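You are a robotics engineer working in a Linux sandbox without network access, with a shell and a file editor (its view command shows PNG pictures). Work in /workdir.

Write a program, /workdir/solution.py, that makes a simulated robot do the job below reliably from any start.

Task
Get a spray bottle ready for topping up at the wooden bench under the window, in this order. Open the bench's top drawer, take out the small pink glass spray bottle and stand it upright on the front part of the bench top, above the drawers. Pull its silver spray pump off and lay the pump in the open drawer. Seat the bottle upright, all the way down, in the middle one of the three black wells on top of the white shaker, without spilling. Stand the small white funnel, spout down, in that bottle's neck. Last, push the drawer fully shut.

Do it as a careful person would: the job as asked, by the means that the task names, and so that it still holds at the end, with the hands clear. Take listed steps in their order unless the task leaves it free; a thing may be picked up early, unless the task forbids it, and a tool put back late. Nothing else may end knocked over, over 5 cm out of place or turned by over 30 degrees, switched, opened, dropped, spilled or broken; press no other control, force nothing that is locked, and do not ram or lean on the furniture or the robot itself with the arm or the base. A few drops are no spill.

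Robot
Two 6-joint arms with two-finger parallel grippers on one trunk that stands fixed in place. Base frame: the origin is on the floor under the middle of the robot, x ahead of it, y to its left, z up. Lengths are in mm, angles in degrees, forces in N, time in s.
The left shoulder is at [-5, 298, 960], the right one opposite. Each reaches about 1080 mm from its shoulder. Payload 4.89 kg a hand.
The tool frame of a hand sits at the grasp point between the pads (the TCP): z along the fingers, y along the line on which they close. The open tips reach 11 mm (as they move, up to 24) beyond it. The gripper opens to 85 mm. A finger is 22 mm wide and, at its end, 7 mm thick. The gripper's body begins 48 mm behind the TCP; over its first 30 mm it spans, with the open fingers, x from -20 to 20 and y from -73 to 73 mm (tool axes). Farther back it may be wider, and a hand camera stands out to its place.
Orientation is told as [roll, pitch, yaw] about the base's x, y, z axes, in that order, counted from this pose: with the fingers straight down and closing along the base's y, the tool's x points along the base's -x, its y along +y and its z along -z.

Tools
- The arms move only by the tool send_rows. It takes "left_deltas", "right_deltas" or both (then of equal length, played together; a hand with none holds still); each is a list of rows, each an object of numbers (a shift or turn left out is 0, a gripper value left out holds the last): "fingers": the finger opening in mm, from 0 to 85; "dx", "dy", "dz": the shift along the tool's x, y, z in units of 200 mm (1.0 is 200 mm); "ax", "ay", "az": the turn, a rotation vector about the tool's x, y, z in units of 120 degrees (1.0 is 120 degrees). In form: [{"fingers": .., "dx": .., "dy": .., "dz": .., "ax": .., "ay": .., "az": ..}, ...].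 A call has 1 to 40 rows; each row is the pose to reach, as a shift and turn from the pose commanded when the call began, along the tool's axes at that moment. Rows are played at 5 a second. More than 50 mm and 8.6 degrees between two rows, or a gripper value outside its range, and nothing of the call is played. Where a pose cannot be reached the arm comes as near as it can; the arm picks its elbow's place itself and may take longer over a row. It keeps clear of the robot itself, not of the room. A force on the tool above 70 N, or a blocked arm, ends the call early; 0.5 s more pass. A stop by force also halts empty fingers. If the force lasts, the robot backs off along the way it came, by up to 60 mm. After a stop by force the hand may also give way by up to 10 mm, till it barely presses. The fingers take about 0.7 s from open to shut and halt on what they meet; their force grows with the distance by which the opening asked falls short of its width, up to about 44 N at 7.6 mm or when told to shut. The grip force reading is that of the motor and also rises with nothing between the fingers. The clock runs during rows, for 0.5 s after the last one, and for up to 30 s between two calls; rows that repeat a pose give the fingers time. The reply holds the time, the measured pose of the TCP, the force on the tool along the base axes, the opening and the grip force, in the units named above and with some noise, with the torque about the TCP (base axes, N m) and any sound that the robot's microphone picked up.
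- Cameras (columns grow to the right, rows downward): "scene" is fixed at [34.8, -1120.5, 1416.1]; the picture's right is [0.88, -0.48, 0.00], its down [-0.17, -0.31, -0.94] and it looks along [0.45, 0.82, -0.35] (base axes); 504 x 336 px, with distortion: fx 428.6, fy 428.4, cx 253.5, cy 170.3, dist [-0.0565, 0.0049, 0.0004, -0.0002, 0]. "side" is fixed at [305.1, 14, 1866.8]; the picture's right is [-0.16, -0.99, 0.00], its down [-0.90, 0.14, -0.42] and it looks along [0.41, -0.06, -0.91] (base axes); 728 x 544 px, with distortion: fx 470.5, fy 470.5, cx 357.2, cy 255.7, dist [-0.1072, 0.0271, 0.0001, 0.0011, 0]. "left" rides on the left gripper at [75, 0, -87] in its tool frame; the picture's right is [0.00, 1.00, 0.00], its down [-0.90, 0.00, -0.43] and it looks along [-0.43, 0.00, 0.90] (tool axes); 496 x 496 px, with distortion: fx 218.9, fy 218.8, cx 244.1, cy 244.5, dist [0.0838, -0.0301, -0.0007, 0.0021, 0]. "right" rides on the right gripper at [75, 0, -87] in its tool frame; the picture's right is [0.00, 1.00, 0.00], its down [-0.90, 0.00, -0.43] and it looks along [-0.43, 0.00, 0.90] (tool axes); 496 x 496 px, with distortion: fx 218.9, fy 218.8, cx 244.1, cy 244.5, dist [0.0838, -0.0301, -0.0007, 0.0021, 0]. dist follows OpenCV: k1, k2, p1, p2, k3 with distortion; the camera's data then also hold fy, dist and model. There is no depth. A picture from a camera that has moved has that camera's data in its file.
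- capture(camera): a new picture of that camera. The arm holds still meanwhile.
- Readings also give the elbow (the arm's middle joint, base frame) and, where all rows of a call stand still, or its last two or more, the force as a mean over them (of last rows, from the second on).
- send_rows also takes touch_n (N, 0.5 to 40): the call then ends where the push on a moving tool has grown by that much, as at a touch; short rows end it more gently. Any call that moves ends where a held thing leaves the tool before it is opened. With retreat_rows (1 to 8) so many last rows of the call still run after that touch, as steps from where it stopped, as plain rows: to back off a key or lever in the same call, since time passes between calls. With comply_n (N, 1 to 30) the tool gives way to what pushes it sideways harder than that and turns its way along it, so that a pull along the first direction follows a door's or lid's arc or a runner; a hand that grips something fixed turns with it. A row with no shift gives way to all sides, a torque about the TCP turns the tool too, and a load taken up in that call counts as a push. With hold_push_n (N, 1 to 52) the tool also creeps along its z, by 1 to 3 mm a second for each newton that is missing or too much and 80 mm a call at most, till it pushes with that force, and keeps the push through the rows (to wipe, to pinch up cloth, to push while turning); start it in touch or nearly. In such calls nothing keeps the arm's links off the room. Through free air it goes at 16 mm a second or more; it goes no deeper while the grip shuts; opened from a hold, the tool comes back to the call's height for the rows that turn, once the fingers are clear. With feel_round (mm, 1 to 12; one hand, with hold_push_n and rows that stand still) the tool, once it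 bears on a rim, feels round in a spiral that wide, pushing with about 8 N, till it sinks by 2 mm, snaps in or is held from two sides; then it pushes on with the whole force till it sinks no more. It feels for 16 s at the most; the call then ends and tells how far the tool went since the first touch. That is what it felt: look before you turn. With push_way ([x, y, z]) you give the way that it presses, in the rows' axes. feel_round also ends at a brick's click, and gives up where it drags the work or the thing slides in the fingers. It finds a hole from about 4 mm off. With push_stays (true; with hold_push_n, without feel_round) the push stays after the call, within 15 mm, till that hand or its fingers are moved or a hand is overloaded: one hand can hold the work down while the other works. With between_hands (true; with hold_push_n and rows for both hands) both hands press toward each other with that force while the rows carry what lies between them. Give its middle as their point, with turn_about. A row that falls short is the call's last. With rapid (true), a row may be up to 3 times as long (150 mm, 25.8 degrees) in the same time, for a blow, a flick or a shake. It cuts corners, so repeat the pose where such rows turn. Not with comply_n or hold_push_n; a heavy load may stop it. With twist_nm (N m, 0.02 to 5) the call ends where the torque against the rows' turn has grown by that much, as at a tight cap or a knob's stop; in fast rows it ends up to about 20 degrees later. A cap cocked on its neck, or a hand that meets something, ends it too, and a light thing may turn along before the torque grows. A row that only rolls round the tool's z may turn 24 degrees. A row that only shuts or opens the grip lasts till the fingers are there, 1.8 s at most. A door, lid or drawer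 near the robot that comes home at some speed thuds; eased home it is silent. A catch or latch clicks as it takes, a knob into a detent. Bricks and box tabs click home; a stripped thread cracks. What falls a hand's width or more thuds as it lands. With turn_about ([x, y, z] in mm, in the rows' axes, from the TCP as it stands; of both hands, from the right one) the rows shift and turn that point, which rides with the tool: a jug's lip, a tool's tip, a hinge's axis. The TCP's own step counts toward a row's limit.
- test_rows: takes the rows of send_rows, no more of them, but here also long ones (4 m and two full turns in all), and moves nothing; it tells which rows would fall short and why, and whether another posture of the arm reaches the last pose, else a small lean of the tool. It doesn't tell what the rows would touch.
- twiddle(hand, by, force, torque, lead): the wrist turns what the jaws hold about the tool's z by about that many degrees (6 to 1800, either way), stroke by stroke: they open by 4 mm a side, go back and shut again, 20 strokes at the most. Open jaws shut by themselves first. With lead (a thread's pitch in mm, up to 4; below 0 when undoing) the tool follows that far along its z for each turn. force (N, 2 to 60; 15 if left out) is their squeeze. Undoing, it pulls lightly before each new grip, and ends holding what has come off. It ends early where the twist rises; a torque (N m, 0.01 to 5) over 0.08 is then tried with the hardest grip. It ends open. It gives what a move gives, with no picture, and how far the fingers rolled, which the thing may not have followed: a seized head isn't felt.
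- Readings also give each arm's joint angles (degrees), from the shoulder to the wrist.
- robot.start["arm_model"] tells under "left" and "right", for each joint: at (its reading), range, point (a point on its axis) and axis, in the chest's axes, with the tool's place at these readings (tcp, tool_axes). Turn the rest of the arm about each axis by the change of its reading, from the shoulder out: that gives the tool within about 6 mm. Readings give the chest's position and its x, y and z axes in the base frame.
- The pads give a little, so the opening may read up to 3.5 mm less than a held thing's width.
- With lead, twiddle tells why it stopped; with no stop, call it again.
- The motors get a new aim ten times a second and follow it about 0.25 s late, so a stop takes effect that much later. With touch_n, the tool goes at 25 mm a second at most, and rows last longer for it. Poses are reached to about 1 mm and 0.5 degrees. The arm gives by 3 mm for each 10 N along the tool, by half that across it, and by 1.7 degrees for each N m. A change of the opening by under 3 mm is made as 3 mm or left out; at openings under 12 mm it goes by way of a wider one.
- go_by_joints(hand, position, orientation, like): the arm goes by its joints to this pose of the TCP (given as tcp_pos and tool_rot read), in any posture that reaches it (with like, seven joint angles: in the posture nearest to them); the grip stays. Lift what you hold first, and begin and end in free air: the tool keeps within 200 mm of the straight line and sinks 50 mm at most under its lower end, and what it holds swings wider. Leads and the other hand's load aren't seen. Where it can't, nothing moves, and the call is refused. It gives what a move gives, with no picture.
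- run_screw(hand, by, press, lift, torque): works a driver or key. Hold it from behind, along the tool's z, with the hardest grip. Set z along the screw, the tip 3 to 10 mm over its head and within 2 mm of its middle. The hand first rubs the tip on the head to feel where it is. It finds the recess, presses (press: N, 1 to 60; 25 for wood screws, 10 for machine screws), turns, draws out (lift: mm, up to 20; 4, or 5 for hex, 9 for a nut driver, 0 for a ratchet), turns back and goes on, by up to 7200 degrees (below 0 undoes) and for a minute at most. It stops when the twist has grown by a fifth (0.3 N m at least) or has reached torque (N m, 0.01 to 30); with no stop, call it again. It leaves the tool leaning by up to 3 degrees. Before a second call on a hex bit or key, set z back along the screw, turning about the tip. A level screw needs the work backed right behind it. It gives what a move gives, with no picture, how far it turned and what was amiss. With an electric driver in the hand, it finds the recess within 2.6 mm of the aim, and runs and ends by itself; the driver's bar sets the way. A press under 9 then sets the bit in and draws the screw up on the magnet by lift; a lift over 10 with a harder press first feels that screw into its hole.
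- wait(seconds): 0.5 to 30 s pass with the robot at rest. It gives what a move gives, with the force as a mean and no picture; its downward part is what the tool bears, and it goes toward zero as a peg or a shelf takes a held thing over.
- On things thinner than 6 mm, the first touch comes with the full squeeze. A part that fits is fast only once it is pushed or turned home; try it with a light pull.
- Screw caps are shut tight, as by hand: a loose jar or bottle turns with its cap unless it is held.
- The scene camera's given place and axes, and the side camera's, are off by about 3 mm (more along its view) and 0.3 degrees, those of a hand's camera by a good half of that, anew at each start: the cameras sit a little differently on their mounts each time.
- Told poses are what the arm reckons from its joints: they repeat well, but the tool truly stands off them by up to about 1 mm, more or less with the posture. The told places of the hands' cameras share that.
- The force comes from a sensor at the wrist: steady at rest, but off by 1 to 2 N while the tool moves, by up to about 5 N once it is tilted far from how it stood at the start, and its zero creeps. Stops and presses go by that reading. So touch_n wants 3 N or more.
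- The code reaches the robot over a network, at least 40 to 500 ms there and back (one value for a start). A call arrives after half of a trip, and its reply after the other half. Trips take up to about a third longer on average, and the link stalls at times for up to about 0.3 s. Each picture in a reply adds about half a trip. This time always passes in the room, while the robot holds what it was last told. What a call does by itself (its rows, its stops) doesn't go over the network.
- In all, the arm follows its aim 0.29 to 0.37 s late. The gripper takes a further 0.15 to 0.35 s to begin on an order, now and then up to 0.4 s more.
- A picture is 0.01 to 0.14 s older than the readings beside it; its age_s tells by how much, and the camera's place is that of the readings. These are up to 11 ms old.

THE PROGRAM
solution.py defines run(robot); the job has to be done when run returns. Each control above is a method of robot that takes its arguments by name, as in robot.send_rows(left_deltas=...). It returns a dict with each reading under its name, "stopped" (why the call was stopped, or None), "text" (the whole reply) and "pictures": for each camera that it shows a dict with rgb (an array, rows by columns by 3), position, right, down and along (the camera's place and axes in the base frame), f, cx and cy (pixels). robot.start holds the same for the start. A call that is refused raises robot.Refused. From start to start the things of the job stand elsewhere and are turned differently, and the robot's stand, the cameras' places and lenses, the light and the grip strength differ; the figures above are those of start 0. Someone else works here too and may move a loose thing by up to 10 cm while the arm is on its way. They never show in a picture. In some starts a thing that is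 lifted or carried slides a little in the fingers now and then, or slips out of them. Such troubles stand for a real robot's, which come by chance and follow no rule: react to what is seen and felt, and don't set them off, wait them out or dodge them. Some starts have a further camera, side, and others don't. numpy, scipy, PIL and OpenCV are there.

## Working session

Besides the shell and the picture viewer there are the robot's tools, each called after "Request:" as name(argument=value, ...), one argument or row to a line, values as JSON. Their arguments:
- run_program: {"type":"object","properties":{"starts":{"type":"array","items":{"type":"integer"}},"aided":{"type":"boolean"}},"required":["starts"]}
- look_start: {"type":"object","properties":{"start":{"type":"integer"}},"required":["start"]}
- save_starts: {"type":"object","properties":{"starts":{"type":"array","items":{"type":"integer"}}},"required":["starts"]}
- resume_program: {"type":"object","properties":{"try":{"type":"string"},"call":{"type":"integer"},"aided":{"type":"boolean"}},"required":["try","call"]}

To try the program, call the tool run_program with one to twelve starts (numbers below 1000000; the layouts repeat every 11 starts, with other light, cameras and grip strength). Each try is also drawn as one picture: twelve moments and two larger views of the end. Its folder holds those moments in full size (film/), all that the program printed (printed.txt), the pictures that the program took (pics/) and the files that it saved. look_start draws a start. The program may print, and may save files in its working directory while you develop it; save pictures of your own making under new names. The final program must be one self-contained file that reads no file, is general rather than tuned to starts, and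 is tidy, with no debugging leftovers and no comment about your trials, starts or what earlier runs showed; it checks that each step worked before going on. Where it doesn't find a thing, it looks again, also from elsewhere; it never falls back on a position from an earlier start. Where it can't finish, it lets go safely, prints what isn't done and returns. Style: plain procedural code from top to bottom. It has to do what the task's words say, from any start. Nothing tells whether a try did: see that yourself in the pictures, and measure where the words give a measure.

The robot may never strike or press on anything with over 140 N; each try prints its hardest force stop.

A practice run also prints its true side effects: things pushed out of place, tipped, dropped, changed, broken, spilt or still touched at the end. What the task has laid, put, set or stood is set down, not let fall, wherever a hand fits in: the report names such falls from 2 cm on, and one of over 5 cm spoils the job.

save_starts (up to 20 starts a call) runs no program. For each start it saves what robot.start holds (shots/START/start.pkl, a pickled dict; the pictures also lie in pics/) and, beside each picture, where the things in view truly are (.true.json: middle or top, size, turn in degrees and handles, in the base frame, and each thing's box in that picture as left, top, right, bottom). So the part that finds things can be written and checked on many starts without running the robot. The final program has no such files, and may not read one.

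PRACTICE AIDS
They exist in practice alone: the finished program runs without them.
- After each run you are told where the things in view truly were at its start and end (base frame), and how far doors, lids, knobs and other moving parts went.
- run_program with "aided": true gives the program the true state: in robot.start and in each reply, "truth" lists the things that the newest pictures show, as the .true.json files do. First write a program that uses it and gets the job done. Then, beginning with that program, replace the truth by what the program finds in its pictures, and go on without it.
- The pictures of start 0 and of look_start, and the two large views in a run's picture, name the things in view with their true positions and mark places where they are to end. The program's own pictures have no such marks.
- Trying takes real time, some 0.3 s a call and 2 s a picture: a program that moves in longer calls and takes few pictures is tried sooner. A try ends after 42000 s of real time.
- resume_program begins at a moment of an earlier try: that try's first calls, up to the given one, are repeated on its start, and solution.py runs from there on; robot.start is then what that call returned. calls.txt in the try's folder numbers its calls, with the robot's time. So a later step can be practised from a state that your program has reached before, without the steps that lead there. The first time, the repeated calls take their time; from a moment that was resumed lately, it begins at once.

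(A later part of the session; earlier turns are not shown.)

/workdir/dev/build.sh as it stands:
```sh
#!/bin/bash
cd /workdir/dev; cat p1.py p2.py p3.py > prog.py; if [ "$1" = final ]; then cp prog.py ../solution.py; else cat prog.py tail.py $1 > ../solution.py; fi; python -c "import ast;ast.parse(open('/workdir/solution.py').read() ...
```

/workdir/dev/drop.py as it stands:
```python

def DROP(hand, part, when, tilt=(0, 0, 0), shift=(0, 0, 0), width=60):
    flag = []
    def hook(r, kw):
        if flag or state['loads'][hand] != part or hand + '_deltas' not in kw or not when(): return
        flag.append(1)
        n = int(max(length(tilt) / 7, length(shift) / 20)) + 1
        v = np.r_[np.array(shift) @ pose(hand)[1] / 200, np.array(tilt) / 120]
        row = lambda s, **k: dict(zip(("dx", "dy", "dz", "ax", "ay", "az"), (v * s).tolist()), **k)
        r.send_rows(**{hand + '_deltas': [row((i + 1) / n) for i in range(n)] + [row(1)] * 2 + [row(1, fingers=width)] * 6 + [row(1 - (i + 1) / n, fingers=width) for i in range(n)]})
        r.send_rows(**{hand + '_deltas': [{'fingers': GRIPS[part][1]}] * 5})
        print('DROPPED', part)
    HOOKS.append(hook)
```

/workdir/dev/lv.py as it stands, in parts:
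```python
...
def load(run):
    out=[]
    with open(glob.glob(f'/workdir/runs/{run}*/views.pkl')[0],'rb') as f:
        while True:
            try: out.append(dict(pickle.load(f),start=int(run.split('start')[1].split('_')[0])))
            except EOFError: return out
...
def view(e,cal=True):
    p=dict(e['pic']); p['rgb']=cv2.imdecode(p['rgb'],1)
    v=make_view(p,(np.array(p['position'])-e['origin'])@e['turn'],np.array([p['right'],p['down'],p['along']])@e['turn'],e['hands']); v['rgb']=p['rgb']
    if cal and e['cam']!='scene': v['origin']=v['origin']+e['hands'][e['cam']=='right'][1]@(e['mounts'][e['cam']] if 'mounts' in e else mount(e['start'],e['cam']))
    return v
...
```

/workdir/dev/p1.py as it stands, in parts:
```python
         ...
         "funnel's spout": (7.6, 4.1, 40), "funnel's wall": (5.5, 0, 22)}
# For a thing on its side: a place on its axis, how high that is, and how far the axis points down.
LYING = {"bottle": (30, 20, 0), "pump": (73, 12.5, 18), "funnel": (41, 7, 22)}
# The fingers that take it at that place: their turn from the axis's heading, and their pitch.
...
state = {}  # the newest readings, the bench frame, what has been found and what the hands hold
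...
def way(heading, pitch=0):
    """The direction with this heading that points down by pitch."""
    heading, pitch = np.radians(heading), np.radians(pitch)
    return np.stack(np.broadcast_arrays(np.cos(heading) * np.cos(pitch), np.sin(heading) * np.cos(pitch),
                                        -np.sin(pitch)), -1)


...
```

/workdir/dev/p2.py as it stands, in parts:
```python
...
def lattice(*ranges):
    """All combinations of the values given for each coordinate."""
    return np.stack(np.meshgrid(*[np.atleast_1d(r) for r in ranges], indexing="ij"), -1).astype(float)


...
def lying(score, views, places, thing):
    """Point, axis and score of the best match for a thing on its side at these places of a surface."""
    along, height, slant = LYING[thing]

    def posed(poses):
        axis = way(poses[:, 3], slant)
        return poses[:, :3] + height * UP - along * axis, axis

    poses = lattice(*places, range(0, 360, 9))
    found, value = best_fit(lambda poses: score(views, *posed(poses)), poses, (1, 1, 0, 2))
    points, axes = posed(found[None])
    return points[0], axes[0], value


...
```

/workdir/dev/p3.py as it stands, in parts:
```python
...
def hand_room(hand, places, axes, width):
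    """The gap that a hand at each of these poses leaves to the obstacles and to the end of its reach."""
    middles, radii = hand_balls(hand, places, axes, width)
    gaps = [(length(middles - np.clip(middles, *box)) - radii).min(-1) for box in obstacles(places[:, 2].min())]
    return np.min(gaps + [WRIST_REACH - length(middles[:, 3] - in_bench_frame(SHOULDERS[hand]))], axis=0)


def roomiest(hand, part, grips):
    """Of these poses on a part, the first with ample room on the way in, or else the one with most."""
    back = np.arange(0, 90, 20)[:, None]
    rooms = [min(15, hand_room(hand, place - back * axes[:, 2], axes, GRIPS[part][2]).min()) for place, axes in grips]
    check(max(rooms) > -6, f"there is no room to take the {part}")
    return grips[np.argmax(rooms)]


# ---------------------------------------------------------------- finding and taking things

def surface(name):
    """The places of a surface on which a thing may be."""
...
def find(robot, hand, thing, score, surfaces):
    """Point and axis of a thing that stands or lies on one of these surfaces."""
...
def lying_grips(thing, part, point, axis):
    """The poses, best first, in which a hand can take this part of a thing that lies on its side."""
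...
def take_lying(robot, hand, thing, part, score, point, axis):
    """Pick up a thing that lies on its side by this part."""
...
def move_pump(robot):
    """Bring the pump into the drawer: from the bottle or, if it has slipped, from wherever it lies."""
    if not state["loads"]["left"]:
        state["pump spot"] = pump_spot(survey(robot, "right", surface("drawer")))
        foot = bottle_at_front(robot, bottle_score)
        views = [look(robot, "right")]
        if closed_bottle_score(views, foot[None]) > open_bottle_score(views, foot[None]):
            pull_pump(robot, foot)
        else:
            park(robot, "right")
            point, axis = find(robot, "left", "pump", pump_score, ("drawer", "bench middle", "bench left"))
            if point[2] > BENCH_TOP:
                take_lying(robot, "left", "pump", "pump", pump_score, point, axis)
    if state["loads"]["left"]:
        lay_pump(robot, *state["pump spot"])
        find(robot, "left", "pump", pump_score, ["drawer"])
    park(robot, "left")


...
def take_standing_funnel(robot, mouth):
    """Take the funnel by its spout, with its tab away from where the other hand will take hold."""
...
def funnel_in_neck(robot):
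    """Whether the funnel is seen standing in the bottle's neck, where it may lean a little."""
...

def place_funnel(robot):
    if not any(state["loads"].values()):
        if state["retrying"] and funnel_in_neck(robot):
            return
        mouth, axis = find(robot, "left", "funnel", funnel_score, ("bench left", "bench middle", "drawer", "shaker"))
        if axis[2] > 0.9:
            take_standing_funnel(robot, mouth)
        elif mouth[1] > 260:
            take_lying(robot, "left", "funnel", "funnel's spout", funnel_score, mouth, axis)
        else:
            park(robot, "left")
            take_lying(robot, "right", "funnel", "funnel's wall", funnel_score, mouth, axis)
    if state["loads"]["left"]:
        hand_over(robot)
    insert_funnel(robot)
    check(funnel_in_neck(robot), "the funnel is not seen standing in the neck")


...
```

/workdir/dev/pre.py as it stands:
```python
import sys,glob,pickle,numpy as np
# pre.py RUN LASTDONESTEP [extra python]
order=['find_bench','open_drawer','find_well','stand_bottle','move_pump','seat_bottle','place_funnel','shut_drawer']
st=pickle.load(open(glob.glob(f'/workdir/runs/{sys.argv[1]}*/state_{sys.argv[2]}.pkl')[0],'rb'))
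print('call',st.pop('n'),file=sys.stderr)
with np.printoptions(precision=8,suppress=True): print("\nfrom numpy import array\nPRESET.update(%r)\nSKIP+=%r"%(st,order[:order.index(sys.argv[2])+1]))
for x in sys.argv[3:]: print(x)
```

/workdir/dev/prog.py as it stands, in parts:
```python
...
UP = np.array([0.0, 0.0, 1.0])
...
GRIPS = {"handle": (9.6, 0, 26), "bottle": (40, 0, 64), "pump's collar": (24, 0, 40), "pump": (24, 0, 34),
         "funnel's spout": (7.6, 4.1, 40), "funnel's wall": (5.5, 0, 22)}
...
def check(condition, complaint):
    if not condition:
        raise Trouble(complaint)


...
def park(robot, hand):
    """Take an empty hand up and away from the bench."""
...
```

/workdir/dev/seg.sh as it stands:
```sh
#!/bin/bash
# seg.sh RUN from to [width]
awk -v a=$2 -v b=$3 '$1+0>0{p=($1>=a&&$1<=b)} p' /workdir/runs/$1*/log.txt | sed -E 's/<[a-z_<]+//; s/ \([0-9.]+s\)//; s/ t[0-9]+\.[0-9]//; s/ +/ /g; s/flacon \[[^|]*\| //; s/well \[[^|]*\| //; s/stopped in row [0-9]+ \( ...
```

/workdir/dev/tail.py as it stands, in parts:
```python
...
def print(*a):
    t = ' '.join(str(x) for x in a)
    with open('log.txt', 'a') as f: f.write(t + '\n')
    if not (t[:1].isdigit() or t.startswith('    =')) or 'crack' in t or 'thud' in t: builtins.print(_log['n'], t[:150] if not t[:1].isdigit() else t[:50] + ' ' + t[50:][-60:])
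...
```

```bash
cd /workdir/dev && python - <<'E'
s=open('p1.py').read()
s=s.replace('''# For a thing on its side: a place on its axis, how high that is, and how far the axis points down.
LYING = {"bottle": (30, 20, 0), "pump": (73, 12.5, 18), "funnel": (41, 7, 22)}''','''# For a thing on its side: a place on its axis, how high that is, and how far the axis may point down.
LYING = {"bottle": (30, 20, [0]), "pump": (73, 12.5, [18, -10]), "funnel": (41, 7, [22])}''')
open('p1.py','w').write(s)
s=open('p2.py').read()
for a,b in (("along, height, slant = LYING[thing]","along, height, slants = LYING[thing]"),("axis = way(poses[:, 3], slant)","axis = way(poses[:, 3], poses[:, 4])"),("poses = lattice(*places, range(0, 360, 9))","poses = lattice(*places, range(0, 360, 9), slants)"),("poses, (1, 1, 0, 2))","poses, (1, 1, 0, 2, 0))")):
    assert s.count(a)==1,a; s=s.replace(a,b)
open('p2.py','w').write(s)
E
./build.sh; cat > t21.py <<'E'
from lv import *
state['handle']=np.array([-357.,0,798])
for r,ns in (('040_start2',(73,75,77)),('040_start2',(42,44,46)),('033_start2',(77,79,81))):
    E=load(r); t=time.time()
    print(r,lying(pump_score,[view(e) for e in E if e['n'] in ns],surface('drawer'),'pump'),time.time()-t,flush=True)
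E
timeout 500 python t21.py;  ./seg.sh 032_start16 125 136 130
```

```text
040_start2 (array([-245.63,  -16.03,  716.82]), array([0.5 , 0.85, 0.17]), np.float64(0.6470652434378265)) 75.08239889144897
040_start2 (array([ 82.39,  23.63, 716.82]), array([-0.98, -0.01,  0.17]), np.float64(0.3231329233670275)) 74.76994013786316
033_start2 (array([-236.62,   -2.29,  752.06]), array([ 0.49,  0.82, -0.31]), np.float64(0.6088635298073182)) 74.77555680274963
125 take_standing_funnel l [ 70.6 398.5 997.8] F[ 0. -0.4 1.1] w40.0/0.1
126 take_standing_funnel PIC left funnel [ 91.1 398.6 926. ] y7.0 t0
 = best_fit standing [ 89.2 397.2 900. ] score 0.80
 = best_fit standing [ 88.5 397.5 900. ] score 0.72
127 take_standing_funnel l [ 84.1 397.2 953.7] F[-0.4 -0.3 0.9] w40.0/0.0
128 take l [ 84.1 397.3 953.8] F[-0.2 -0.3 1.2] w14.0/0.1
129 take l [ 84.1 397.3 953.9] F[-0.3 0. 1.1] w8.0/22.8
130 rise l [ 83.6 397.5 1025.7] F[-0.1 -0.5 1. ] w8.0/22.3
131 hand_over l [ 76. 259.8 1028.9] F[-0.3 0.3 0.4] w8.0/22.9
132 hand_over l [ 84.8 233.1 1036.5] F[-2. -0.1 0.8] w8.0/23.1
133 hand_over l [ 85.4 212.7 1005.8] F[-1.3 1. 1.1] w8.0/22.7
134 hand_over r [ 53.9 30.4 1142.8] F[-0.7 -1.7 0.7] w21.6/0.0 other F[-1.9 -0.2 1.3] w8.0/22.5
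135 hand_over r [ 85.5 85. 1055.6] F[-0.9 -2.4 1. ] w21.6/0.0 other F[-1.5 -0.2 1.5] w8.0/22.8
136 hand_over PIC left funnel [ 84.4 186.7 994. ] y136.0 t83
```

```bash
cd /workdir/dev && (python pre.py 032_start16 seat_bottle "ATTEMPTS=3"; cat drop.py; echo "DROP('left',\"funnel's spout\",lambda: pose('left')[0][2]>1000, tilt=(60,0,0), shift=(-10,-50,-20), width=40); STOP.append('place_funnel')") > preset.py && ./build.sh preset.py
```

```text
call 115
```

Request:
resume_program(
  try="032_start16",
  call=115,
  aided=true,
)

```text
start 16: the program ran to its end; ended at 499 s after 53 calls; force stops 0; side effects: none; picture: runs/041_start16/film.png
truly, at the start (base frame, mm): top closure drawer middle [843.0, -150.0, 756.0], slid to 0.0 (shut 0.0, open 354.0); bottling bench front top [710.0, -20.0, 900.0], turned -90.0 degrees; shaker middle well top [920.0, -60.0, 984.0], turned -90.0 degrees; funnel middle [721.0, 247.0, 926.0], turned 7.0 degrees; spray flacon middle [690.0, -270.0, 937.0], turned -180.0 degrees; laser engraver door middle [769.0, -541.0, 1039.0], turned to 0.0 degrees (shut 0.0, open 110.0); spray pump middle [759.0, -322.0, 919.0], turned -90.0 degrees
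truly, at the end (base frame, mm): top closure drawer middle [504.0, -150.0, 756.0], slid to 339.0 (shut 0.0, open 354.0); spray flacon middle [920.0, -60.0, 1021.0], turned -169.0 degrees; bottling bench front top [710.0, -20.0, 900.0], turned -90.0 degrees; top closure drawer inside top [487.0, -150.0, 717.0], turned -90.0 degrees; shaker middle well top [920.0, -60.0, 984.0], turned -90.0 degrees; funnel middle [694.0, 67.0, 910.0], turned 85.0 degrees; spray flacon middle [690.0, 400.0, 937.0], turned -180.0 degrees; laser engraver door middle [769.0, -541.0, 1039.0], turned to 0.0 degrees (shut 0.0, open 110.0); laser engraver start button middle [756.0, -715.0, 1050.0], slid to -0.0 (shut 0.0, open 3.0)
truly, parts that move: top closure drawer slides from 0 (shut) to 354 (open) mm: 0 at the start, 0 to 339 on the way, 339 at the end; laser engraver door turns from 0 (shut) to 110 (open) degrees: 0 at the start, 0 to 0 on the way, 0 at the end; laser engraver start button slides from 0 (shut) to 3 (open) mm: -0 at the start, -0 to -0 on the way, -0 at the end; shaker speed dial turns from 0 (shut) to 180 (open) degrees: 0 at the start, 0 to 0 on the way, 0 at the end; shaker tray slides from 0 (shut) to 12 (open) mm: 0 at the start, 0 to 0 on the way, 0 at the end; middle closure drawer slides from 0 (shut) to 354 (open) mm: 0 at the start, 0 to 0 on the way, 0 at the end; piston filler dose dial turns from 0 (shut) to 180 (open) degrees: 90 at the start, 90 to 90 on the way, 90 at the end; piston filler lever turns from 0 (shut) to 65 (open) degrees: -0 at the start, -0 to -0 on the way, -0 at the end
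15 DROPPED funnel's spout
16 While trying to stand the funnel in the bottle: the funnel's spout is not in the left hand.
36 While trying to stand the funnel in the bottle: the funnel is no longer where it was seen.
51 While trying to stand the funnel in the bottle: there is no room to take the funnel's wall.
51 Not done: stand the funnel in the bottle; shut the drawer.
```

```bash
cd /workdir/dev && ./seg.sh 041 15 75 140 | grep -v "survey [lr] "
```

```text
15 rise l [ 84.1 397.4 1024.4] F[-0.5 0. 0.5] w7.6/23.2
DROPPED funnel's spout
16 hand_over l [ 75.6 259.7 1029.8] F[-0.5 0.5 0.3] w3.6/0.1
While trying to stand the funnel in the bottle: the funnel's spout is not in the left hand.
17 release l [ 75.6 259.9 1029.9] F[-0.6 0.8 0.1] w40.4/0.2
18 recover l [ 75.1 259.8 1095. ] F[-0.8 0.8 0.1] w40.4/0.2
19 park l [-229.9 432.5 1198.3] F[-0.5 0.2 0.1] w85.2/0.1
20 well_views r [ 243.2 60. 1146.1] F[-0.4 -1.3 0.5] w70.0/0.0
21 well_views PIC right funnel [ 75.7 302.7 910. ] y-38.0 t113
22 well_views r [ 236.9 109.7 1149.3] F[-0.5 -0.9 0.5] w70.0/0.1
23 well_views PIC right funnel [ 75.7 302.7 910. ] y-38.0 t113
24 park r [ 80.4 110.2 1150.2] F[0.3 0.2 1.1] w70.0/0.0
25 park r [-233.5 -406.5 1249.8] F[-0.4 -0.4 0.3] w85.2/0.0
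 = best_fit funnel_in_neck [-6.4 3. -0.8 5.5 6.1] score 0.23
27 survey PIC left funnel [ 75.7 302.7 910. ] y-38.0 t113
29 survey PIC left funnel [ 75.7 302.7 910. ] y-38.0 t113
31 survey PIC left funnel [ 75.7 302.7 910. ] y-38.0 t113
 = best_fit standing [167. 473.5 900. ] score 0.31
 = lying find [ 67.4 279. 922.4] axis [0.24, 0.896, -0.375] score 0.65
32 take_lying l [ 60.3 333.6 1099.5] F[-1.1 0.1 0.6] w85.2/0.0
33 turn_to l [ 60.1 334.3 1099.5] F[-0.9 0.4 -0.2] w85.2/0.0
34 take_lying l [ 81.6 333.6 1070.5] F[-1.2 0.6 -0.2] w40.0/0.1
35 take_lying l [ 82.2 334.2 1015. ] F[-0.7 0.7 0. ] w40.0/0.0
36 take_lying PIC left funnel [ 65.4 213.7 912. ] y89.0 t113
 = lying take_lying [ 61.6 258.9 922.4] axis [-0.008, 0.927, -0.375] score 0.18
While trying to stand the funnel in the bottle: the funnel is no longer where it was seen.
37 recover l [ 85.5 344.3 1079.4] F[-0.8 0.2 -0.2] w40.0/0.0
38 park l [-230.2 433.8 1198.3] F[-1. 0.7 -0.1] w85.2/0.0
39 well_views r [ 243. 60.2 1149.6] F[-0.3 -1.5 0.5] w70.0/0.2
40 well_views PIC right funnel [ 63.5 218.7 910. ] y85.0 t113
41 well_views r [ 237.3 110. 1148.7] F[-0.8 -0.4 -0.1] w70.0/0.1
42 well_views PIC right funnel [ 63.5 218.7 910. ] y85.0 t113
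43 park r [ 79.1 110. 1149. ] F[-0.2 -0.4 0.2] w70.0/0.1
44 park r [-232.7 -407.2 1249.7] F[-0.2 0. -0.2] w85.2/0.1
 = best_fit funnel_in_neck [-4.1 7.4 -3.2 5.6 11.2] score 0.30
46 survey PIC left funnel [ 63.5 218.7 910. ] y85.0 t113
48 survey PIC left funnel [ 63.5 218.7 910. ] y85.0 t113
50 survey PIC left funnel [ 63.5 218.7 910. ] y85.0 t113
 = best_fit standing [166.9 473.6 900. ] score 0.31
 = lying find [ 87.8 220.6 922.4] axis [-0.895, -0.244, -0.375] score 0.68
51 park l [-229.9 432.4 1200.1] F[-0.8 0.2 0. ] w85.2/0.0
While trying to stand the funnel in the bottle: there is no room to take the funnel's wall.
Not done: stand the funnel in the bottle; shut the drawer.
```

```bash
cd /workdir/dev && python - <<'E'
s=open('p3.py').read()
def rep(a,b,n=1):
    global s
    assert s.count(a)==n,(a,s.count(a))
    s=s.replace(a,b)
old=s[s.index('def roomiest'):s.index('# ---------------------------------------------------------------- finding and taking')]
rep(old,'''def rooms_for(hand, part, grips):
    """The room on the way in to each of these poses on a part; 15 is ample."""
    back = np.arange(0, 90, 20)[:, None]
    return [min(15, hand_room(hand, place - back * axes[:, 2], axes, GRIPS[part][2]).min()) for place, axes in grips]


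def roomiest(hand, part, grips):
    """Of these poses on a part, the first with ample room, or else the one with most."""
    rooms = rooms_for(hand, part, grips)
    check(max(rooms) > -6, f"there is no room to take the {part}")
    return grips[np.argmax(rooms)]


''')
old=s[s.index('def place_funnel'):s.index('    if state["loads"]["left"]:\n        hand_over')]
rep(old,'''def take_lying_funnel(robot, mouth, axis):
    """Take the funnel by its wall with the right hand if that can get there, else by its spout with the left."""
    wall = "funnel's wall"
    if mouth[1] < 260 and max(rooms_for("right", wall, lying_grips("funnel", wall, mouth, axis))) > 0:
        park(robot, "left")
        take_lying(robot, "right", "funnel", wall, funnel_score, mouth, axis)
    else:
        take_lying(robot, "left", "funnel", "funnel's spout", funnel_score, mouth, axis)


def place_funnel(robot):
    if not any(state["loads"].values()):
        if state["retrying"] and funnel_in_neck(robot):
            return
        mouth, axis = find(robot, "left", "funnel", funnel_score, ("bench left", "bench middle", "drawer", "shaker"))
        if axis[2] > 0.9:
            take_standing_funnel(robot, mouth)
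        else:
            take_lying_funnel(robot, mouth, axis)
''')
open('p3.py','w').write(s)
E
./build.sh; cat > t22.py <<'E'
from lv import *
# share of lying funnel poses for which a grip has room
for O in ((630,-200),(680,-250),(580,-250),(630,-150)):
    state.update(origin=np.r_[O,0.],turn=np.eye(3),handle=np.array([-357.,0,798]),well=np.array([290.,90,984]),bottle=np.array([290.,90,984]))
    print(O)
    for y in (-40,40,120,200,300,400):
        row=''
        for x in (30,70,110,140):
            for h in range(0,360,30):
                a=way(h,22); m=np.array([x,y,907.])-26*a+UP*5.6
                r=max(rooms_for('right',"funnel's wall",lying_grips('funnel',"funnel's wall",m,a))); l=max(rooms_for('left',"funnel's spout",lying_grips('funnel',"funnel's spout",m,a)))
                row+='R' if m[1]<260 and r>0 else 'L' if l>-6 else '.'
            row+=' '
        print(y,row)
E
python t22.py; (python pre.py 032_start16 seat_bottle "ATTEMPTS=3"; echo "STOP.append('place_funnel')") > preset.py && ./build.sh preset.py; tail -3 ../runs/041_start16/calls.txt
```

```text
(630, -200)
-40 RRRRRRLRRRRR RRRRRRL.RRRR RRRRR...RRRR RRRRR....RRR 
40 RRRRRRLLRRRR RRRRRRLLRRRR RRRRRLLLRRRR RRRRLLL..RRR 
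120 RRRRRRLLRRRR RRRRRRLLRRRR RRRRRLLLLRRR RRRRLLLL.RRR 
200 RRRRRRLLRRRR RRRRRRLLLRRR RRRRRLLLLRRR RRRRLLLLLRRR 
300 LLLLLLLLLLLL LLLLLLLLLLLL LLLLLLLLLLLL LLLLLLLLLLLL 
400 LLLLLLLLLLLL LLLLLLLLLLLL LLLLLLLLLLLL LLLLLLLLLLLL 
(680, -250)
-40 RRRRRR..RRRR RRRRR...RRRR RRRRR...RRRR RRRRR....RRR 
40 RRRRRRL.RRRR RRRRRL..RRRR RRRRR...RRRR RRRR.....RRR 
120 RRRRRRLLRRRR RRRRRLLLRRRR RRRRRLL..RRR RRRR.....RRR 
200 RRRRRRLLLRRR RRRRRLLLLRRR RRRRRLLL.RRR RRRRLLL..RRR 
300 LLLLLLLLLLLL LLLLLLLLLLLL .LLLLLLLLLL. ...LLLLL.... 
400 LLLLLLLLLLLL LLLLLLLLLLLL LLLLLLLLLLLL ..LLLLLLLL.. 
(580, -250)
-40 RRRRRRRRRRRR RRRRRRLRRRRR RRRRRR..RRRR RRRRR....RRR 
40 RRRRRRRRRRRR RRRRRRLRRRRR RRRRRLLLRRRR RRRRLLL..RRR 
120 RRRRRRRRRRRR RRRRRRLLRRRR RRRRRLLLRRRR RRRRLLLLLRRR 
200 RRRRRRRLRRRR RRRRRRLLRRRR RRRRRLLLRRRR RRRRLLLLLRRR 
300 LLLLLLLLLLLL LLLLLLLLLLLL LLLLLLLLLLLL LLLLLLLLLLLL 
400 LLLLLLLLLLLL LLLLLLLLLLLL LLLLLLLLLLLL LLLLLLLLLLLL 
(630, -150)
-40 RRRRRRLRRRRR RRRRRRLLRRRR RRRRRLL.RRRR RRRRRL...RRR 
40 RRRRRRLLRRRR RRRRRRLLRRRR RRRRRLLLRRRR RRRRLLLL.RRR 
120 RRRRRRLLRRRR RRRRRRLLLRRR RRRRRLLLLRRR RRRRLLLLLRRR 
200 RRRRRRLLLRRR RRRRRRLLLRRR RRRRRLLLLRRR RRRRLLLLLRRR 
300 LLLLLLLLLLLL LLLLLLLLLLLL LLLLLLLLLLLL LLLLLLLLLLLL 
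400 LLLLLLLLLLLL LLLLLLLLLLLL LLLLLLLLLLLL LLLLLLLLLLLL 
166 467.8 s send_rows
167 467.9 s capture
168 499.0 s send_rowscall 115
```

Request:
resume_program(
  try="041_start16",
  call=168,
  aided=true,
)

```text
start 16: the program ran to its end; ended at 681 s after 61 calls; force stops 0; side effects: none; picture: runs/042_start16/film.png
truly, at the start (base frame, mm): top closure drawer middle [843.0, -150.0, 756.0], slid to 0.0 (shut 0.0, open 354.0); bottling bench front top [710.0, -20.0, 900.0], turned -90.0 degrees; shaker middle well top [920.0, -60.0, 984.0], turned -90.0 degrees; funnel middle [721.0, 247.0, 926.0], turned 7.0 degrees; spray flacon middle [690.0, -270.0, 937.0], turned -180.0 degrees; laser engraver door middle [769.0, -541.0, 1039.0], turned to 0.0 degrees (shut 0.0, open 110.0); spray pump middle [759.0, -322.0, 919.0], turned -90.0 degrees
truly, at the end (base frame, mm): top closure drawer middle [504.0, -150.0, 756.0], slid to 339.0 (shut 0.0, open 354.0); spray flacon middle [920.0, -60.0, 1021.0], turned -169.0 degrees; bottling bench front top [710.0, -20.0, 900.0], turned -90.0 degrees; top closure drawer inside top [487.0, -150.0, 717.0], turned -90.0 degrees; shaker middle well top [920.0, -60.0, 984.0], turned -90.0 degrees; funnel middle [916.0, -57.0, 1061.0], turned 147.0 degrees; spray flacon middle [690.0, 400.0, 937.0], turned -180.0 degrees; laser engraver door middle [769.0, -541.0, 1039.0], turned to 0.0 degrees (shut 0.0, open 110.0); laser engraver start button middle [756.0, -715.0, 1050.0], slid to -0.0 (shut 0.0, open 3.0)
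truly, parts that move: top closure drawer slides from 0 (shut) to 354 (open) mm: 0 at the start, 0 to 339 on the way, 339 at the end; laser engraver door turns from 0 (shut) to 110 (open) degrees: 0 at the start, 0 to 0 on the way, 0 at the end; laser engraver start button slides from 0 (shut) to 3 (open) mm: -0 at the start, -0 to -0 on the way, -0 at the end; piston filler dose dial turns from 0 (shut) to 180 (open) degrees: 90 at the start, 90 to 90 on the way, 90 at the end; piston filler lever turns from 0 (shut) to 65 (open) degrees: -0 at the start, -0 to -0 on the way, -0 at the end; shaker tray slides from 0 (shut) to 12 (open) mm: 0 at the start, 0 to 0 on the way, 0 at the end; shaker speed dial turns from 0 (shut) to 180 (open) degrees: 0 at the start, 0 to 0 on the way, 0 at the end; air rinser valve plate slides from 0 (shut) to 5 (open) mm: -0 at the start, -0 to -0 on the way, -0 at the end
61 The bottle is ready for topping up.
```

```bash
cd /workdir/dev && ./seg.sh 042 1 75 140 | grep -v "survey [lr] " | grep -v camera_error
```

```text
2 survey PIC left funnel [ 63.5 218.7 910. ] y85.0 t113
4 survey PIC left funnel [ 63.5 218.7 910. ] y85.0 t113
6 survey PIC left funnel [ 63.5 218.7 910. ] y85.0 t113
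 = best_fit standing [166.2 473. 900. ] score 0.29
 = lying find [ 87.6 220.7 922.4] axis [-0.893, -0.248, -0.375] score 0.68
7 take_lying l [ 31.6 205.5 1099.3] F[-0.4 0.6 0.2] w85.2/0.0
8 turn_to l [ 31.6 205.8 1100.2] F[-0.4 0.4 0.4] w85.2/0.0
9 take_lying l [ 32.8 205.3 1069.6] F[-0.2 -0.3 0.8] w40.0/0.1
10 take_lying l [ 32.5 205.4 1014.9] F[-0.6 -0.1 0.8] w40.0/0.0
11 take_lying PIC left funnel [ 63.5 218.7 910. ] y85.0 t113
 = lying take_lying [ 87.6 222.9 922.4] axis [-0.885, -0.275, -0.375] score 0.84
12 take_lying l [ 32.8 206.1 1015.3] F[-0.5 -0.1 0.5] w40.0/0.0
13 take_lying l [ 47.2 210.6 927. ] F[-0.9 0.4 0.5] w40.0/0.1
14 take l [ 47.2 210.5 927.1] F[-1.1 0.3 0.8] w14.0/0.1
15 take l [ 47.2 210.5 927.1] F[-0.9 0.6 0.8] w7.6/23.9
16 rise l [ 48.2 210.7 1035.4] F[-0.1 0.2 0. ] w7.6/23.2
17 take_lying l [ 48.2 210.7 1035.4] F[0.1 0.2 0. ] w7.6/23.2
18 turn_to l [ 47.7 210.7 1035.7] F[-0.7 0. 0. ] w7.6/22.8
19 hand_over l [ 74.7 259.6 1035.5] F[-0.7 0.6 -0.2] w7.6/22.8
20 hand_over l [ 65.4 217. 1032.7] F[ 0.3 -2.1 3.4] w7.6/23.6
21 hand_over l [ 64.8 196.1 1002.3] F[ 0.5 -1.5 3.4] w7.6/23.5
22 hand_over r [ 54.6 30.5 1143.6] F[-0.8 -2.1 0.3] w22.0/0.0 other F[ 0. -1.9 3.4] w7.6/23.5
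23 hand_over r [ 85.2 84.6 1055.3] F[-0.6 -3.2 0.9] w22.0/0.1 other F[ 0.5 -1.8 3.3] w7.6/23.2
24 hand_over PIC left funnel [ 87.4 183.6 1001. ] y-6.0 t83
25 hand_over PIC right funnel [ 87.4 183.6 1001. ] y-6.0 t83
 = held hand_over [ 81.2 154.9 996.5] axis [0.045, 0.991, 0.123] score 0.54
26 hand_over r [ 79.6 116.6 1037.7] F[-1.1 -3.9 0.6] w22.0/0.0 other F[ 0.5 -1.5 3.4] w7.6/24.0
27 hand_over r [ 80.8 139.2 1025.5] F[-0.7 -3.6 0.2] w22.0/0.2 other F[ 0.3 -1.8 3.3] w7.6/23.5 GAP 23
28 take r [ 80.9 139.2 1025.5] F[-0.5 -3.5 0.3] w14.0/0.1 other F[ 0.3 -1.8 3.6] w7.6/23.1 GAP 23
29 take r [ 80.9 139.4 1025.9] F[-0.6 -1.5 1.9] w5.6/25.8 other F[ 0.3 -3.1 1.6] w7.6/23.4 GAP 23
30 release l [ 64.7 196.1 1001.9] F[-0.2 -1.7 3.4] w40.4/0.0 other F[-1. -3.3 0.2] w5.2/26.2 GAP 17
31 back_off l [ -2.7 180.9 1008.6] F[ 0.6 -1.7 3.1] w40.4/0.0 other F[-1.1 -2.9 0.4] w5.2/25.5
32 rise l [ -2.3 181. 1080.2] F[ 0.2 -1.8 3.1] w40.4/0.0 other F[-0.8 -3.3 0.1] w5.2/25.9
33 park l [-229.7 432.4 1201.4] F[-0.2 0.3 0.2] w84.8/0.1 other F[-1.1 -3.1 0.3] w5.2/25.5
34 rise r [ 80.8 139.3 1085.4] F[-0.5 -3.1 0. ] w5.2/26.2
35 insert_funnel r [ 110. 78.4 1147.2] F[-0.1 -0.5 -1. ] w5.2/25.2
36 watch_well l [ 204.2 229.9 1197.2] F[-1.2 -0.4 2.2] w20.0/0.0 other F[ 0. -0.8 -0.8] w5.2/25.4
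37 watch_well l [ 264.9 189.3 1166.3] F[-0.8 -0.7 2.3] w20.0/0.0 other F[-0.2 -0.5 -0.4] w5.2/26.1
38 insert_funnel r [ 260.3 79.3 1139. ] F[-0.6 -1.5 -0.6] w5.2/25.7 other F[-0.9 -0.5 2.4] w20.0/0.1
39 dip_spout PIC left funnel [ 288.1 96. 1099. ] y149.0 t178
40 dip_spout PIC right funnel [ 288.1 96. 1099. ] y149.0 t178
41 see_spout PIC left funnel [ 288.1 96. 1099. ] y149.0 t178
42 see_spout PIC right funnel [ 288.1 96. 1099. ] y149.0 t178
 = held see_spout [ 291.9 93.4 1125.5] axis [0.002, 0.016, -1.0] score 0.66
43 dip_spout r [ 258.1 77. 1139.7] F[-0.7 -1. -0.4] w5.2/25.2 other F[-1. -0.5 2.6] w20.0/0.0
44 see_spout PIC left funnel [ 286.1 93. 1099. ] y149.0 t179
45 see_spout PIC right funnel [ 286.1 93. 1099. ] y149.0 t179
 = held see_spout [ 289.9 90.9 1126.1] axis [0.003, -0.009, -1.0] score 0.66
46 dip_spout r [ 257.6 78.2 1132.7] F[ 0. -1.5 -0.8] w5.2/25.6 other F[-0.7 -0.7 2. ] w20.0/0.0
47 dip_spout r [ 257.4 78.2 1116.4] F[-0.2 -0.8 0. ] w5.2/25.1 other F[-0.5 -0.5 2. ] w20.0/0.2
48 see_spout PIC left funnel [ 285.1 94. 1076. ] y149.0 t178
49 see_spout PIC right funnel [ 285.1 94. 1076. ] y149.0 t178
 = held see_spout [ 288.5 92.7 1103.2] axis [0.027, -0.006, -1.0] score 0.52
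50 insert_funnel r [ 257.6 77.8 1103.3] F[-0.2 -1.3 0.4] w5.2/25.8 other F[-0.7 -0.8 2.2] w20.0/0.1
51 release r [ 257.6 77.8 1103.3] F[ 0.2 -1.3 0.3] w22.0/0.0 other F[-1. -0.8 2. ] w20.0/0.1
52 back_off r [ 233.1 67.7 1139.8] F[-0.4 -0.6 -1.2] w22.0/0.0 other F[-0.7 -0.6 2.1] w20.0/0.0
53 stop_watching l [ 204.4 229.5 1196.5] F[-0.7 -1.1 2. ] w20.0/0.1 other F[-0.1 -1.1 -1.2] w22.0/0.1
54 park l [ 80.2 230. 1196.2] F[-0.3 -1.1 2.3] w20.0/0.1 other F[-0.1 -0.9 -1.1] w22.0/0.0
55 park l [-228.9 433.4 1199.3] F[-0.1 0.4 -0.2] w84.8/0.1 other F[-0.4 -1.1 -0.1] w22.0/0.1
56 well_views r [ 243.9 59. 1148.8] F[-0.1 -1.7 -0.3] w70.0/0.1
57 well_views PIC right funnel [ 285.1 94. 1061. ] y147.0 t177
58 well_views r [ 237.4 110.4 1149.7] F[-0.1 -0.6 -0.5] w70.0/0.0
59 well_views PIC right funnel [ 285.1 94. 1061. ] y147.0 t177
60 park r [ 80. 111. 1149.3] F[-0.1 -0.7 -0.4] w70.0/0.1
61 park r [-234.3 -406.8 1250.2] F[-0.7 -0.4 -0.4] w85.2/0.0
 = best_fit funnel_in_neck [-1.1 0.4 -0.6 0.2 -0.1] score 0.70
The bottle is ready for topping up.
```

```bash
cd /workdir/dev && ./build.sh final && wc -l ../solution.py && awk 'length>120' ../solution.py | wc -l && python - <<'E'
import ast,re
src=open('/workdir/solution.py').read(); t=ast.parse(src)
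names=[n.name for n in t.body if isinstance(n,(ast.FunctionDef,ast.ClassDef))]
for n in t.body:
    if isinstance(n,ast.Assign):
        for x in ast.walk(n.targets[0]):
            if isinstance(x,ast.Name): names.append(x.id)
print('unused:',[n for n in names if len(re.findall(r'\b'+n+r'\b',src))<2])
print('suspicious:',re.findall(r'.*(?:truth|open\(|pickle|imwrite|debug|TODO).*',src))
E
```

```text
1321 ../solution.py
0
unused: []
suspicious: []
```

Request:
run_program(
  starts=[101,102,103,104,105,106],
)

```text
start 101: the program ran to its end; ended at 611 s after 211 calls; force stops 0; side effects: none; picture: runs/043_start101/film.png
truly, at the start (base frame, mm): top closure drawer middle [843.0, -200.0, 756.0], slid to 0.0 (shut 0.0, open 354.0); bottling bench front top [710.0, -70.0, 900.0], turned -90.0 degrees; shaker middle well top [920.0, -110.0, 984.0], turned -90.0 degrees; funnel middle [711.0, 92.0, 926.0], turned 52.0 degrees
truly, at the end (base frame, mm): top closure drawer middle [843.0, -200.0, 756.0], slid to 0.0 (shut 0.0, open 354.0); spray flacon middle [919.0, -110.0, 1021.0], turned -169.0 degrees; bottling bench front top [710.0, -70.0, 900.0], turned -90.0 degrees; shaker middle well top [920.0, -110.0, 984.0], turned -90.0 degrees; funnel middle [923.0, -112.0, 1062.0], turned -28.0 degrees; spray flacon middle [690.0, 350.0, 937.0], turned -180.0 degrees; laser engraver door middle [769.0, -591.0, 1039.0], turned to 0.0 degrees (shut 0.0, open 110.0); spray pump middle [669.0, 487.0, 919.0], turned -90.0 degrees
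truly, parts that move: top closure drawer slides from 0 (shut) to 354 (open) mm: 0 at the start, 0 to 339.4 on the way, 0 at the end; laser engraver door turns from 0 (shut) to 110 (open) degrees: 0 at the start, 0 to 0 on the way, 0 at the end; shaker speed dial turns from 0 (shut) to 180 (open) degrees: 0 at the start, 0 to 0 on the way, 0 at the end; shaker tray slides from 0 (shut) to 12 (open) mm: 0 at the start, 0 to 0 on the way, 0 at the end; middle closure drawer slides from 0 (shut) to 354 (open) mm: 0 at the start, 0 to 0 on the way, 0 at the end; piston filler dose dial turns from 0 (shut) to 180 (open) degrees: 90 at the start, 90 to 90 on the way, 90 at the end; piston filler lever turns from 0 (shut) to 65 (open) degrees: -0 at the start, -0 to -0 on the way, -0 at the end; air rinser valve plate slides from 0 (shut) to 5 (open) mm: -0 at the start, -0 to -0 on the way, -0 at the end
While trying to stand the funnel in the bottle: the funnel is no longer where it was seen.
The bottle is ready for topping up.

start 102: the program ran to its end; ended at 501 s after 191 calls; force stops 0; side effects: none; picture: runs/043_start102/film.png
truly, at the start (base frame, mm): top closure drawer middle [843.0, -200.0, 756.0], slid to 0.0 (shut 0.0, open 354.0); bottling bench front top [710.0, -70.0, 900.0], turned -90.0 degrees; shaker middle well top [920.0, -110.0, 984.0], turned -90.0 degrees; funnel middle [672.0, 139.0, 926.0], turned 144.0 degrees; spray flacon middle [690.0, -320.0, 937.0], turned -180.0 degrees; spray pump middle [759.0, -372.0, 919.0], turned -90.0 degrees; laser engraver door middle [769.0, -591.0, 1039.0], turned to 0.0 degrees (shut 0.0, open 110.0); shaker speed dial middle [800.0, -185.0, 938.0], turned to 0.0 degrees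 (shut 0.0, open 180.0)
truly, at the end (base frame, mm): top closure drawer middle [843.0, -200.0, 756.0], slid to 0.0 (shut 0.0, open 354.0); spray flacon middle [920.0, -111.0, 1021.0], turned -180.0 degrees; bottling bench front top [710.0, -70.0, 900.0], turned -90.0 degrees; shaker middle well top [920.0, -110.0, 984.0], turned -90.0 degrees; funnel middle [920.0, -115.0, 1061.0], turned -91.0 degrees; spray flacon middle [690.0, 350.0, 937.0], turned -180.0 degrees; laser engraver door middle [769.0, -591.0, 1039.0], turned to 0.0 degrees (shut 0.0, open 110.0); spray pump middle [669.0, 487.0, 919.0], turned -90.0 degrees
truly, parts that move: top closure drawer slides from 0 (shut) to 354 (open) mm: 0 at the start, 0 to 337.3 on the way, 0 at the end; laser engraver door turns from 0 (shut) to 110 (open) degrees: 0 at the start, 0 to 0 on the way, 0 at the end; shaker speed dial turns from 0 (shut) to 180 (open) degrees: 0 at the start, 0 to 0 on the way, 0 at the end; shaker tray slides from 0 (shut) to 12 (open) mm: 0 at the start, 0 to 0 on the way, -0 at the end; middle closure drawer slides from 0 (shut) to 354 (open) mm: 0 at the start, 0 to 0 on the way, 0 at the end; piston filler dose dial turns from 0 (shut) to 180 (open) degrees: 90 at the start, 90 to 90 on the way, 90 at the end; piston filler lever turns from 0 (shut) to 65 (open) degrees: -0 at the start, -0 to -0 on the way, -0 at the end; air rinser valve plate slides from 0 (shut) to 5 (open) mm: -0 at the start, -0 to -0 on the way, -0 at the end
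The bottle is ready for topping up.

start 103: the program ran to its end; ended at 1081 s after 277 calls; force stops 0; side effects: none; picture: runs/043_start103/film.png
truly, at the start (base frame, mm): top closure drawer middle [893.0, -250.0, 756.0], slid to 0.0 (shut 0.0, open 354.0); bottling bench front top [760.0, -120.0, 900.0], turned -90.0 degrees; shaker middle well top [970.0, -160.0, 984.0], turned -90.0 degrees; funnel middle [739.0, 140.0, 926.0], turned -98.0 degrees; spray flacon middle [740.0, -370.0, 937.0], turned -180.0 degrees; laser engraver door middle [819.0, -641.0, 1039.0], turned to 0.0 degrees (shut 0.0, open 110.0)
truly, at the end (base frame, mm): top closure drawer middle [558.0, -250.0, 756.0], slid to 335.1 (shut 0.0, open 354.0); spray flacon middle [969.0, -161.0, 1021.0], turned -169.0 degrees; bottling bench front top [760.0, -120.0, 900.0], turned -90.0 degrees; top closure drawer inside top [541.0, -250.0, 717.0], turned -90.0 degrees; shaker middle well top [970.0, -160.0, 984.0], turned -90.0 degrees; funnel middle [692.0, -195.0, 752.0], turned -103.0 degrees; spray flacon middle [740.0, 300.0, 937.0], turned -180.0 degrees; spray pump middle [719.0, 437.0, 919.0], turned -90.0 degrees
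truly, parts that move: top closure drawer slides from 0 (shut) to 354 (open) mm: 0 at the start, 0 to 335.1 on the way, 335.1 at the end; laser engraver door turns from 0 (shut) to 110 (open) degrees: 0 at the start, 0 to 0 on the way, 0 at the end; shaker speed dial turns from 0 (shut) to 180 (open) degrees: 0 at the start, 0 to 0 on the way, 0 at the end; shaker tray slides from 0 (shut) to 12 (open) mm: 0 at the start, 0 to 0 on the way, -0 at the end; middle closure drawer slides from 0 (shut) to 354 (open) mm: 0 at the start, 0 to 0 on the way, 0 at the end; piston filler dose dial turns from 0 (shut) to 180 (open) degrees: 90 at the start, 90 to 90 on the way, 90 at the end; piston filler lever turns from 0 (shut) to 65 (open) degrees: -0 at the start, -0 to -0 on the way, -0 at the end; air rinser valve plate slides from 0 (shut) to 5 (open) mm: -0 at the start, -0 to -0 on the way, -0 at the end
While trying to stand the funnel in the bottle: the funnel's spout is not in the left hand.
While trying to stand the funnel in the bottle: there is no room to take the funnel's spout.
While trying to stand the funnel in the bottle: there is no room to take the funnel's spout.
While trying to stand the funnel in the bottle: there is no room to take the funnel's spout.
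While trying to stand the funnel in the bottle: there is no room to take the funnel's spout.
While trying to stand the funnel in the bottle: there is no room to take the funnel's spout.
Not done: stand the funnel in the bottle; shut the drawer.

start 104: the program ran to its end; ended at 548 s after 191 calls; force stops 0; side effects: none; picture: runs/043_start104/film.png
truly, at the start (base frame, mm): top closure drawer middle [843.0, -150.0, 756.0], slid to 0.0 (shut 0.0, open 354.0); bottling bench front top [710.0, -20.0, 900.0], turned -90.0 degrees; shaker middle well top [920.0, -60.0, 984.0], turned -90.0 degrees; funnel middle [721.0, 246.0, 926.0], turned 7.0 degrees
truly, at the end (base frame, mm): top closure drawer middle [843.0, -150.0, 756.0], slid to 0.0 (shut 0.0, open 354.0); spray flacon middle [919.0, -60.0, 1021.0], turned -169.0 degrees; bottling bench front top [710.0, -20.0, 900.0], turned -90.0 degrees; shaker middle well top [920.0, -60.0, 984.0], turned -90.0 degrees; funnel middle [923.0, -59.0, 1062.0], turned 15.0 degrees; spray flacon middle [690.0, 400.0, 937.0], turned 180.0 degrees; laser engraver door middle [769.0, -541.0, 1039.0], turned to 0.0 degrees (shut 0.0, open 110.0); laser engraver start button middle [755.0, -715.0, 1050.0], slid to -0.0 (shut 0.0, open 3.0)
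truly, parts that move: top closure drawer slides from 0 (shut) to 354 (open) mm: 0 at the start, 0 to 336.6 on the way, 0 at the end; laser engraver door turns from 0 (shut) to 110 (open) degrees: 0 at the start, 0 to 0 on the way, 0 at the end; laser engraver start button slides from 0 (shut) to 3 (open) mm: -0 at the start, -0 to -0 on the way, -0 at the end; shaker speed dial turns from 0 (shut) to 180 (open) degrees: 0 at the start, 0 to 0 on the way, 0 at the end; shaker tray slides from 0 (shut) to 12 (open) mm: 0 at the start, 0 to 0 on the way, -0 at the end; middle closure drawer slides from 0 (shut) to 354 (open) mm: 0 at the start, 0 to 0 on the way, 0 at the end; piston filler dose dial turns from 0 (shut) to 180 (open) degrees: 90 at the start, 90 to 90 on the way, 90 at the end; piston filler lever turns from 0 (shut) to 65 (open) degrees: -0 at the start, -0 to -0 on the way, -0 at the end
The bottle is ready for topping up.

start 105: the program ran to its end; ended at 1848 s after 425 calls; force stops 0; side effects: small funnel on the floor; picture: runs/043_start105/film.png
truly, at the start (base frame, mm): top closure drawer middle [843.0, -200.0, 756.0], slid to 0.0 (shut 0.0, open 354.0); bottling bench front top [710.0, -70.0, 900.0], turned -90.0 degrees; shaker middle well top [920.0, -110.0, 984.0], turned -90.0 degrees; funnel middle [674.0, 130.0, 926.0], turned -44.0 degrees; laser engraver door middle [769.0, -591.0, 1039.0], turned to 0.0 degrees (shut 0.0, open 110.0); spray flacon middle [690.0, -320.0, 937.0], turned 180.0 degrees; spray pump middle [759.0, -373.0, 919.0], turned -90.0 degrees; shaker speed dial middle [800.0, -185.0, 938.0], turned to 0.0 degrees (shut 0.0, open 180.0); spray flacon middle [690.0, 350.0, 937.0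], turned 180.0 degrees; laser engraver start button middle [755.0, -765.0, 1050.0], slid to -0.0 (shut 0.0, open 3.0)
truly, at the end (base frame, mm): top closure drawer middle [507.0, -200.0, 756.0], slid to 336.1 (shut 0.0, open 354.0); spray flacon middle [919.0, -112.0, 1021.0], turned -169.0 degrees; bottling bench front top [710.0, -70.0, 900.0], turned -90.0 degrees; top closure drawer inside top [490.0, -200.0, 717.0], turned -90.0 degrees; shaker middle well top [920.0, -110.0, 984.0], turned -90.0 degrees; funnel middle [560.0, 712.0, 26.0], turned -127.0 degrees; spray flacon middle [690.0, 350.0, 937.0], turned 180.0 degrees; laser engraver door middle [769.0, -591.0, 1039.0], turned to 0.0 degrees (shut 0.0, open 110.0); spray pump middle [669.0, 487.0, 919.0], turned -90.0 degrees
truly, parts that move: top closure drawer slides from 0 (shut) to 354 (open) mm: 0 at the start, 0 to 336.1 on the way, 336.1 at the end; laser engraver door turns from 0 (shut) to 110 (open) degrees: 0 at the start, 0 to 0 on the way, 0 at the end; shaker speed dial turns from 0 (shut) to 180 (open) degrees: 0 at the start, 0 to 0 on the way, 0 at the end; laser engraver start button slides from 0 (shut) to 3 (open) mm: -0 at the start, -0 to -0 on the way, -0 at the end; shaker tray slides from 0 (shut) to 12 (open) mm: 0 at the start, 0 to 0 on the way, 0 at the end; middle closure drawer slides from 0 (shut) to 354 (open) mm: 0 at the start, 0 to 0 on the way, 0 at the end; piston filler dose dial turns from 0 (shut) to 180 (open) degrees: 90 at the start, 90 to 90 on the way, 90 at the end; piston filler lever turns from 0 (shut) to 65 (open) degrees: -0 at the start, -0 to -0 on the way, -0 at the end
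While trying to stand the funnel in the bottle: the right hand was stopped: stopped in row 17 (left hand): the held thing left the tool; the commanded pose is now the measured one.
While trying to stand the funnel in the bottle: the funnel is not seen.
While trying to stand the funnel in the bottle: the funnel is not seen.
While trying to stand the funnel in the bottle: the funnel is not seen.
While trying to stand the funnel in the bottle: the funnel is not seen.
While trying to stand the funnel in the bottle: the funnel is not seen.
Not done: stand the funnel in the bottle; shut the drawer.

start 106: the program ran to its end; ended at 540 s after 190 calls; force stops 0; side effects: none; picture: runs/043_start106/film.png
truly, at the start (base frame, mm): top closure drawer middle [793.0, -250.0, 756.0], slid to 0.0 (shut 0.0, open 354.0); bottling bench front top [660.0, -120.0, 900.0], turned -90.0 degrees; shaker middle well top [870.0, -160.0, 984.0], turned -90.0 degrees; funnel middle [622.0, 142.0, 926.0], turned 54.0 degrees
truly, at the end (base frame, mm): top closure drawer middle [793.0, -250.0, 756.0], slid to 0.0 (shut 0.0, open 354.0); spray flacon middle [869.0, -160.0, 1021.0], turned -170.0 degrees; bottling bench front top [660.0, -120.0, 900.0], turned -90.0 degrees; shaker middle well top [870.0, -160.0, 984.0], turned -90.0 degrees; funnel middle [873.0, -162.0, 1062.0], turned -31.0 degrees; spray flacon middle [640.0, 300.0, 937.0], turned -180.0 degrees; spray pump middle [619.0, 437.0, 919.0], turned -90.0 degrees; laser engraver door middle [719.0, -641.0, 1039.0], turned to 0.0 degrees (shut 0.0, open 110.0); spray flacon middle [640.0, -370.0, 937.0], turned -180.0 degrees; air rinser valve plate middle [770.0, 400.0, 982.0],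 slid to -0.0 (shut 0.0, open 5.0); piston filler lever middle [844.0, 236.0, 1209.0], turned to -0.0 degrees (shut 0.0, open 65.0); laser engraver start button middle [706.0, -815.0, 1050.0], slid to -0.0 (shut 0.0, open 3.0)
truly, parts that move: top closure drawer slides from 0 (shut) to 354 (open) mm: 0 at the start, 0 to 301.4 on the way, 0 at the end; laser engraver door turns from 0 (shut) to 110 (open) degrees: 0 at the start, 0 to 0 on the way, 0 at the end; laser engraver start button slides from 0 (shut) to 3 (open) mm: -0 at the start, -0 to -0 on the way, -0 at the end; shaker speed dial turns from 0 (shut) to 180 (open) degrees: 0 at the start, 0 to 0 on the way, 0 at the end; shaker tray slides from 0 (shut) to 12 (open) mm: 0 at the start, 0 to 0 on the way, 0 at the end; middle closure drawer slides from 0 (shut) to 354 (open) mm: 0 at the start, 0 to 0 on the way, 0 at the end; air rinser valve plate slides from 0 (shut) to 5 (open) mm: -0 at the start, -0 to -0 on the way, -0 at the end; piston filler lever turns from 0 (shut) to 65 (open) degrees: -0 at the start, -0 to -0 on the way, -0 at the end
The bottle is ready for topping up.
```

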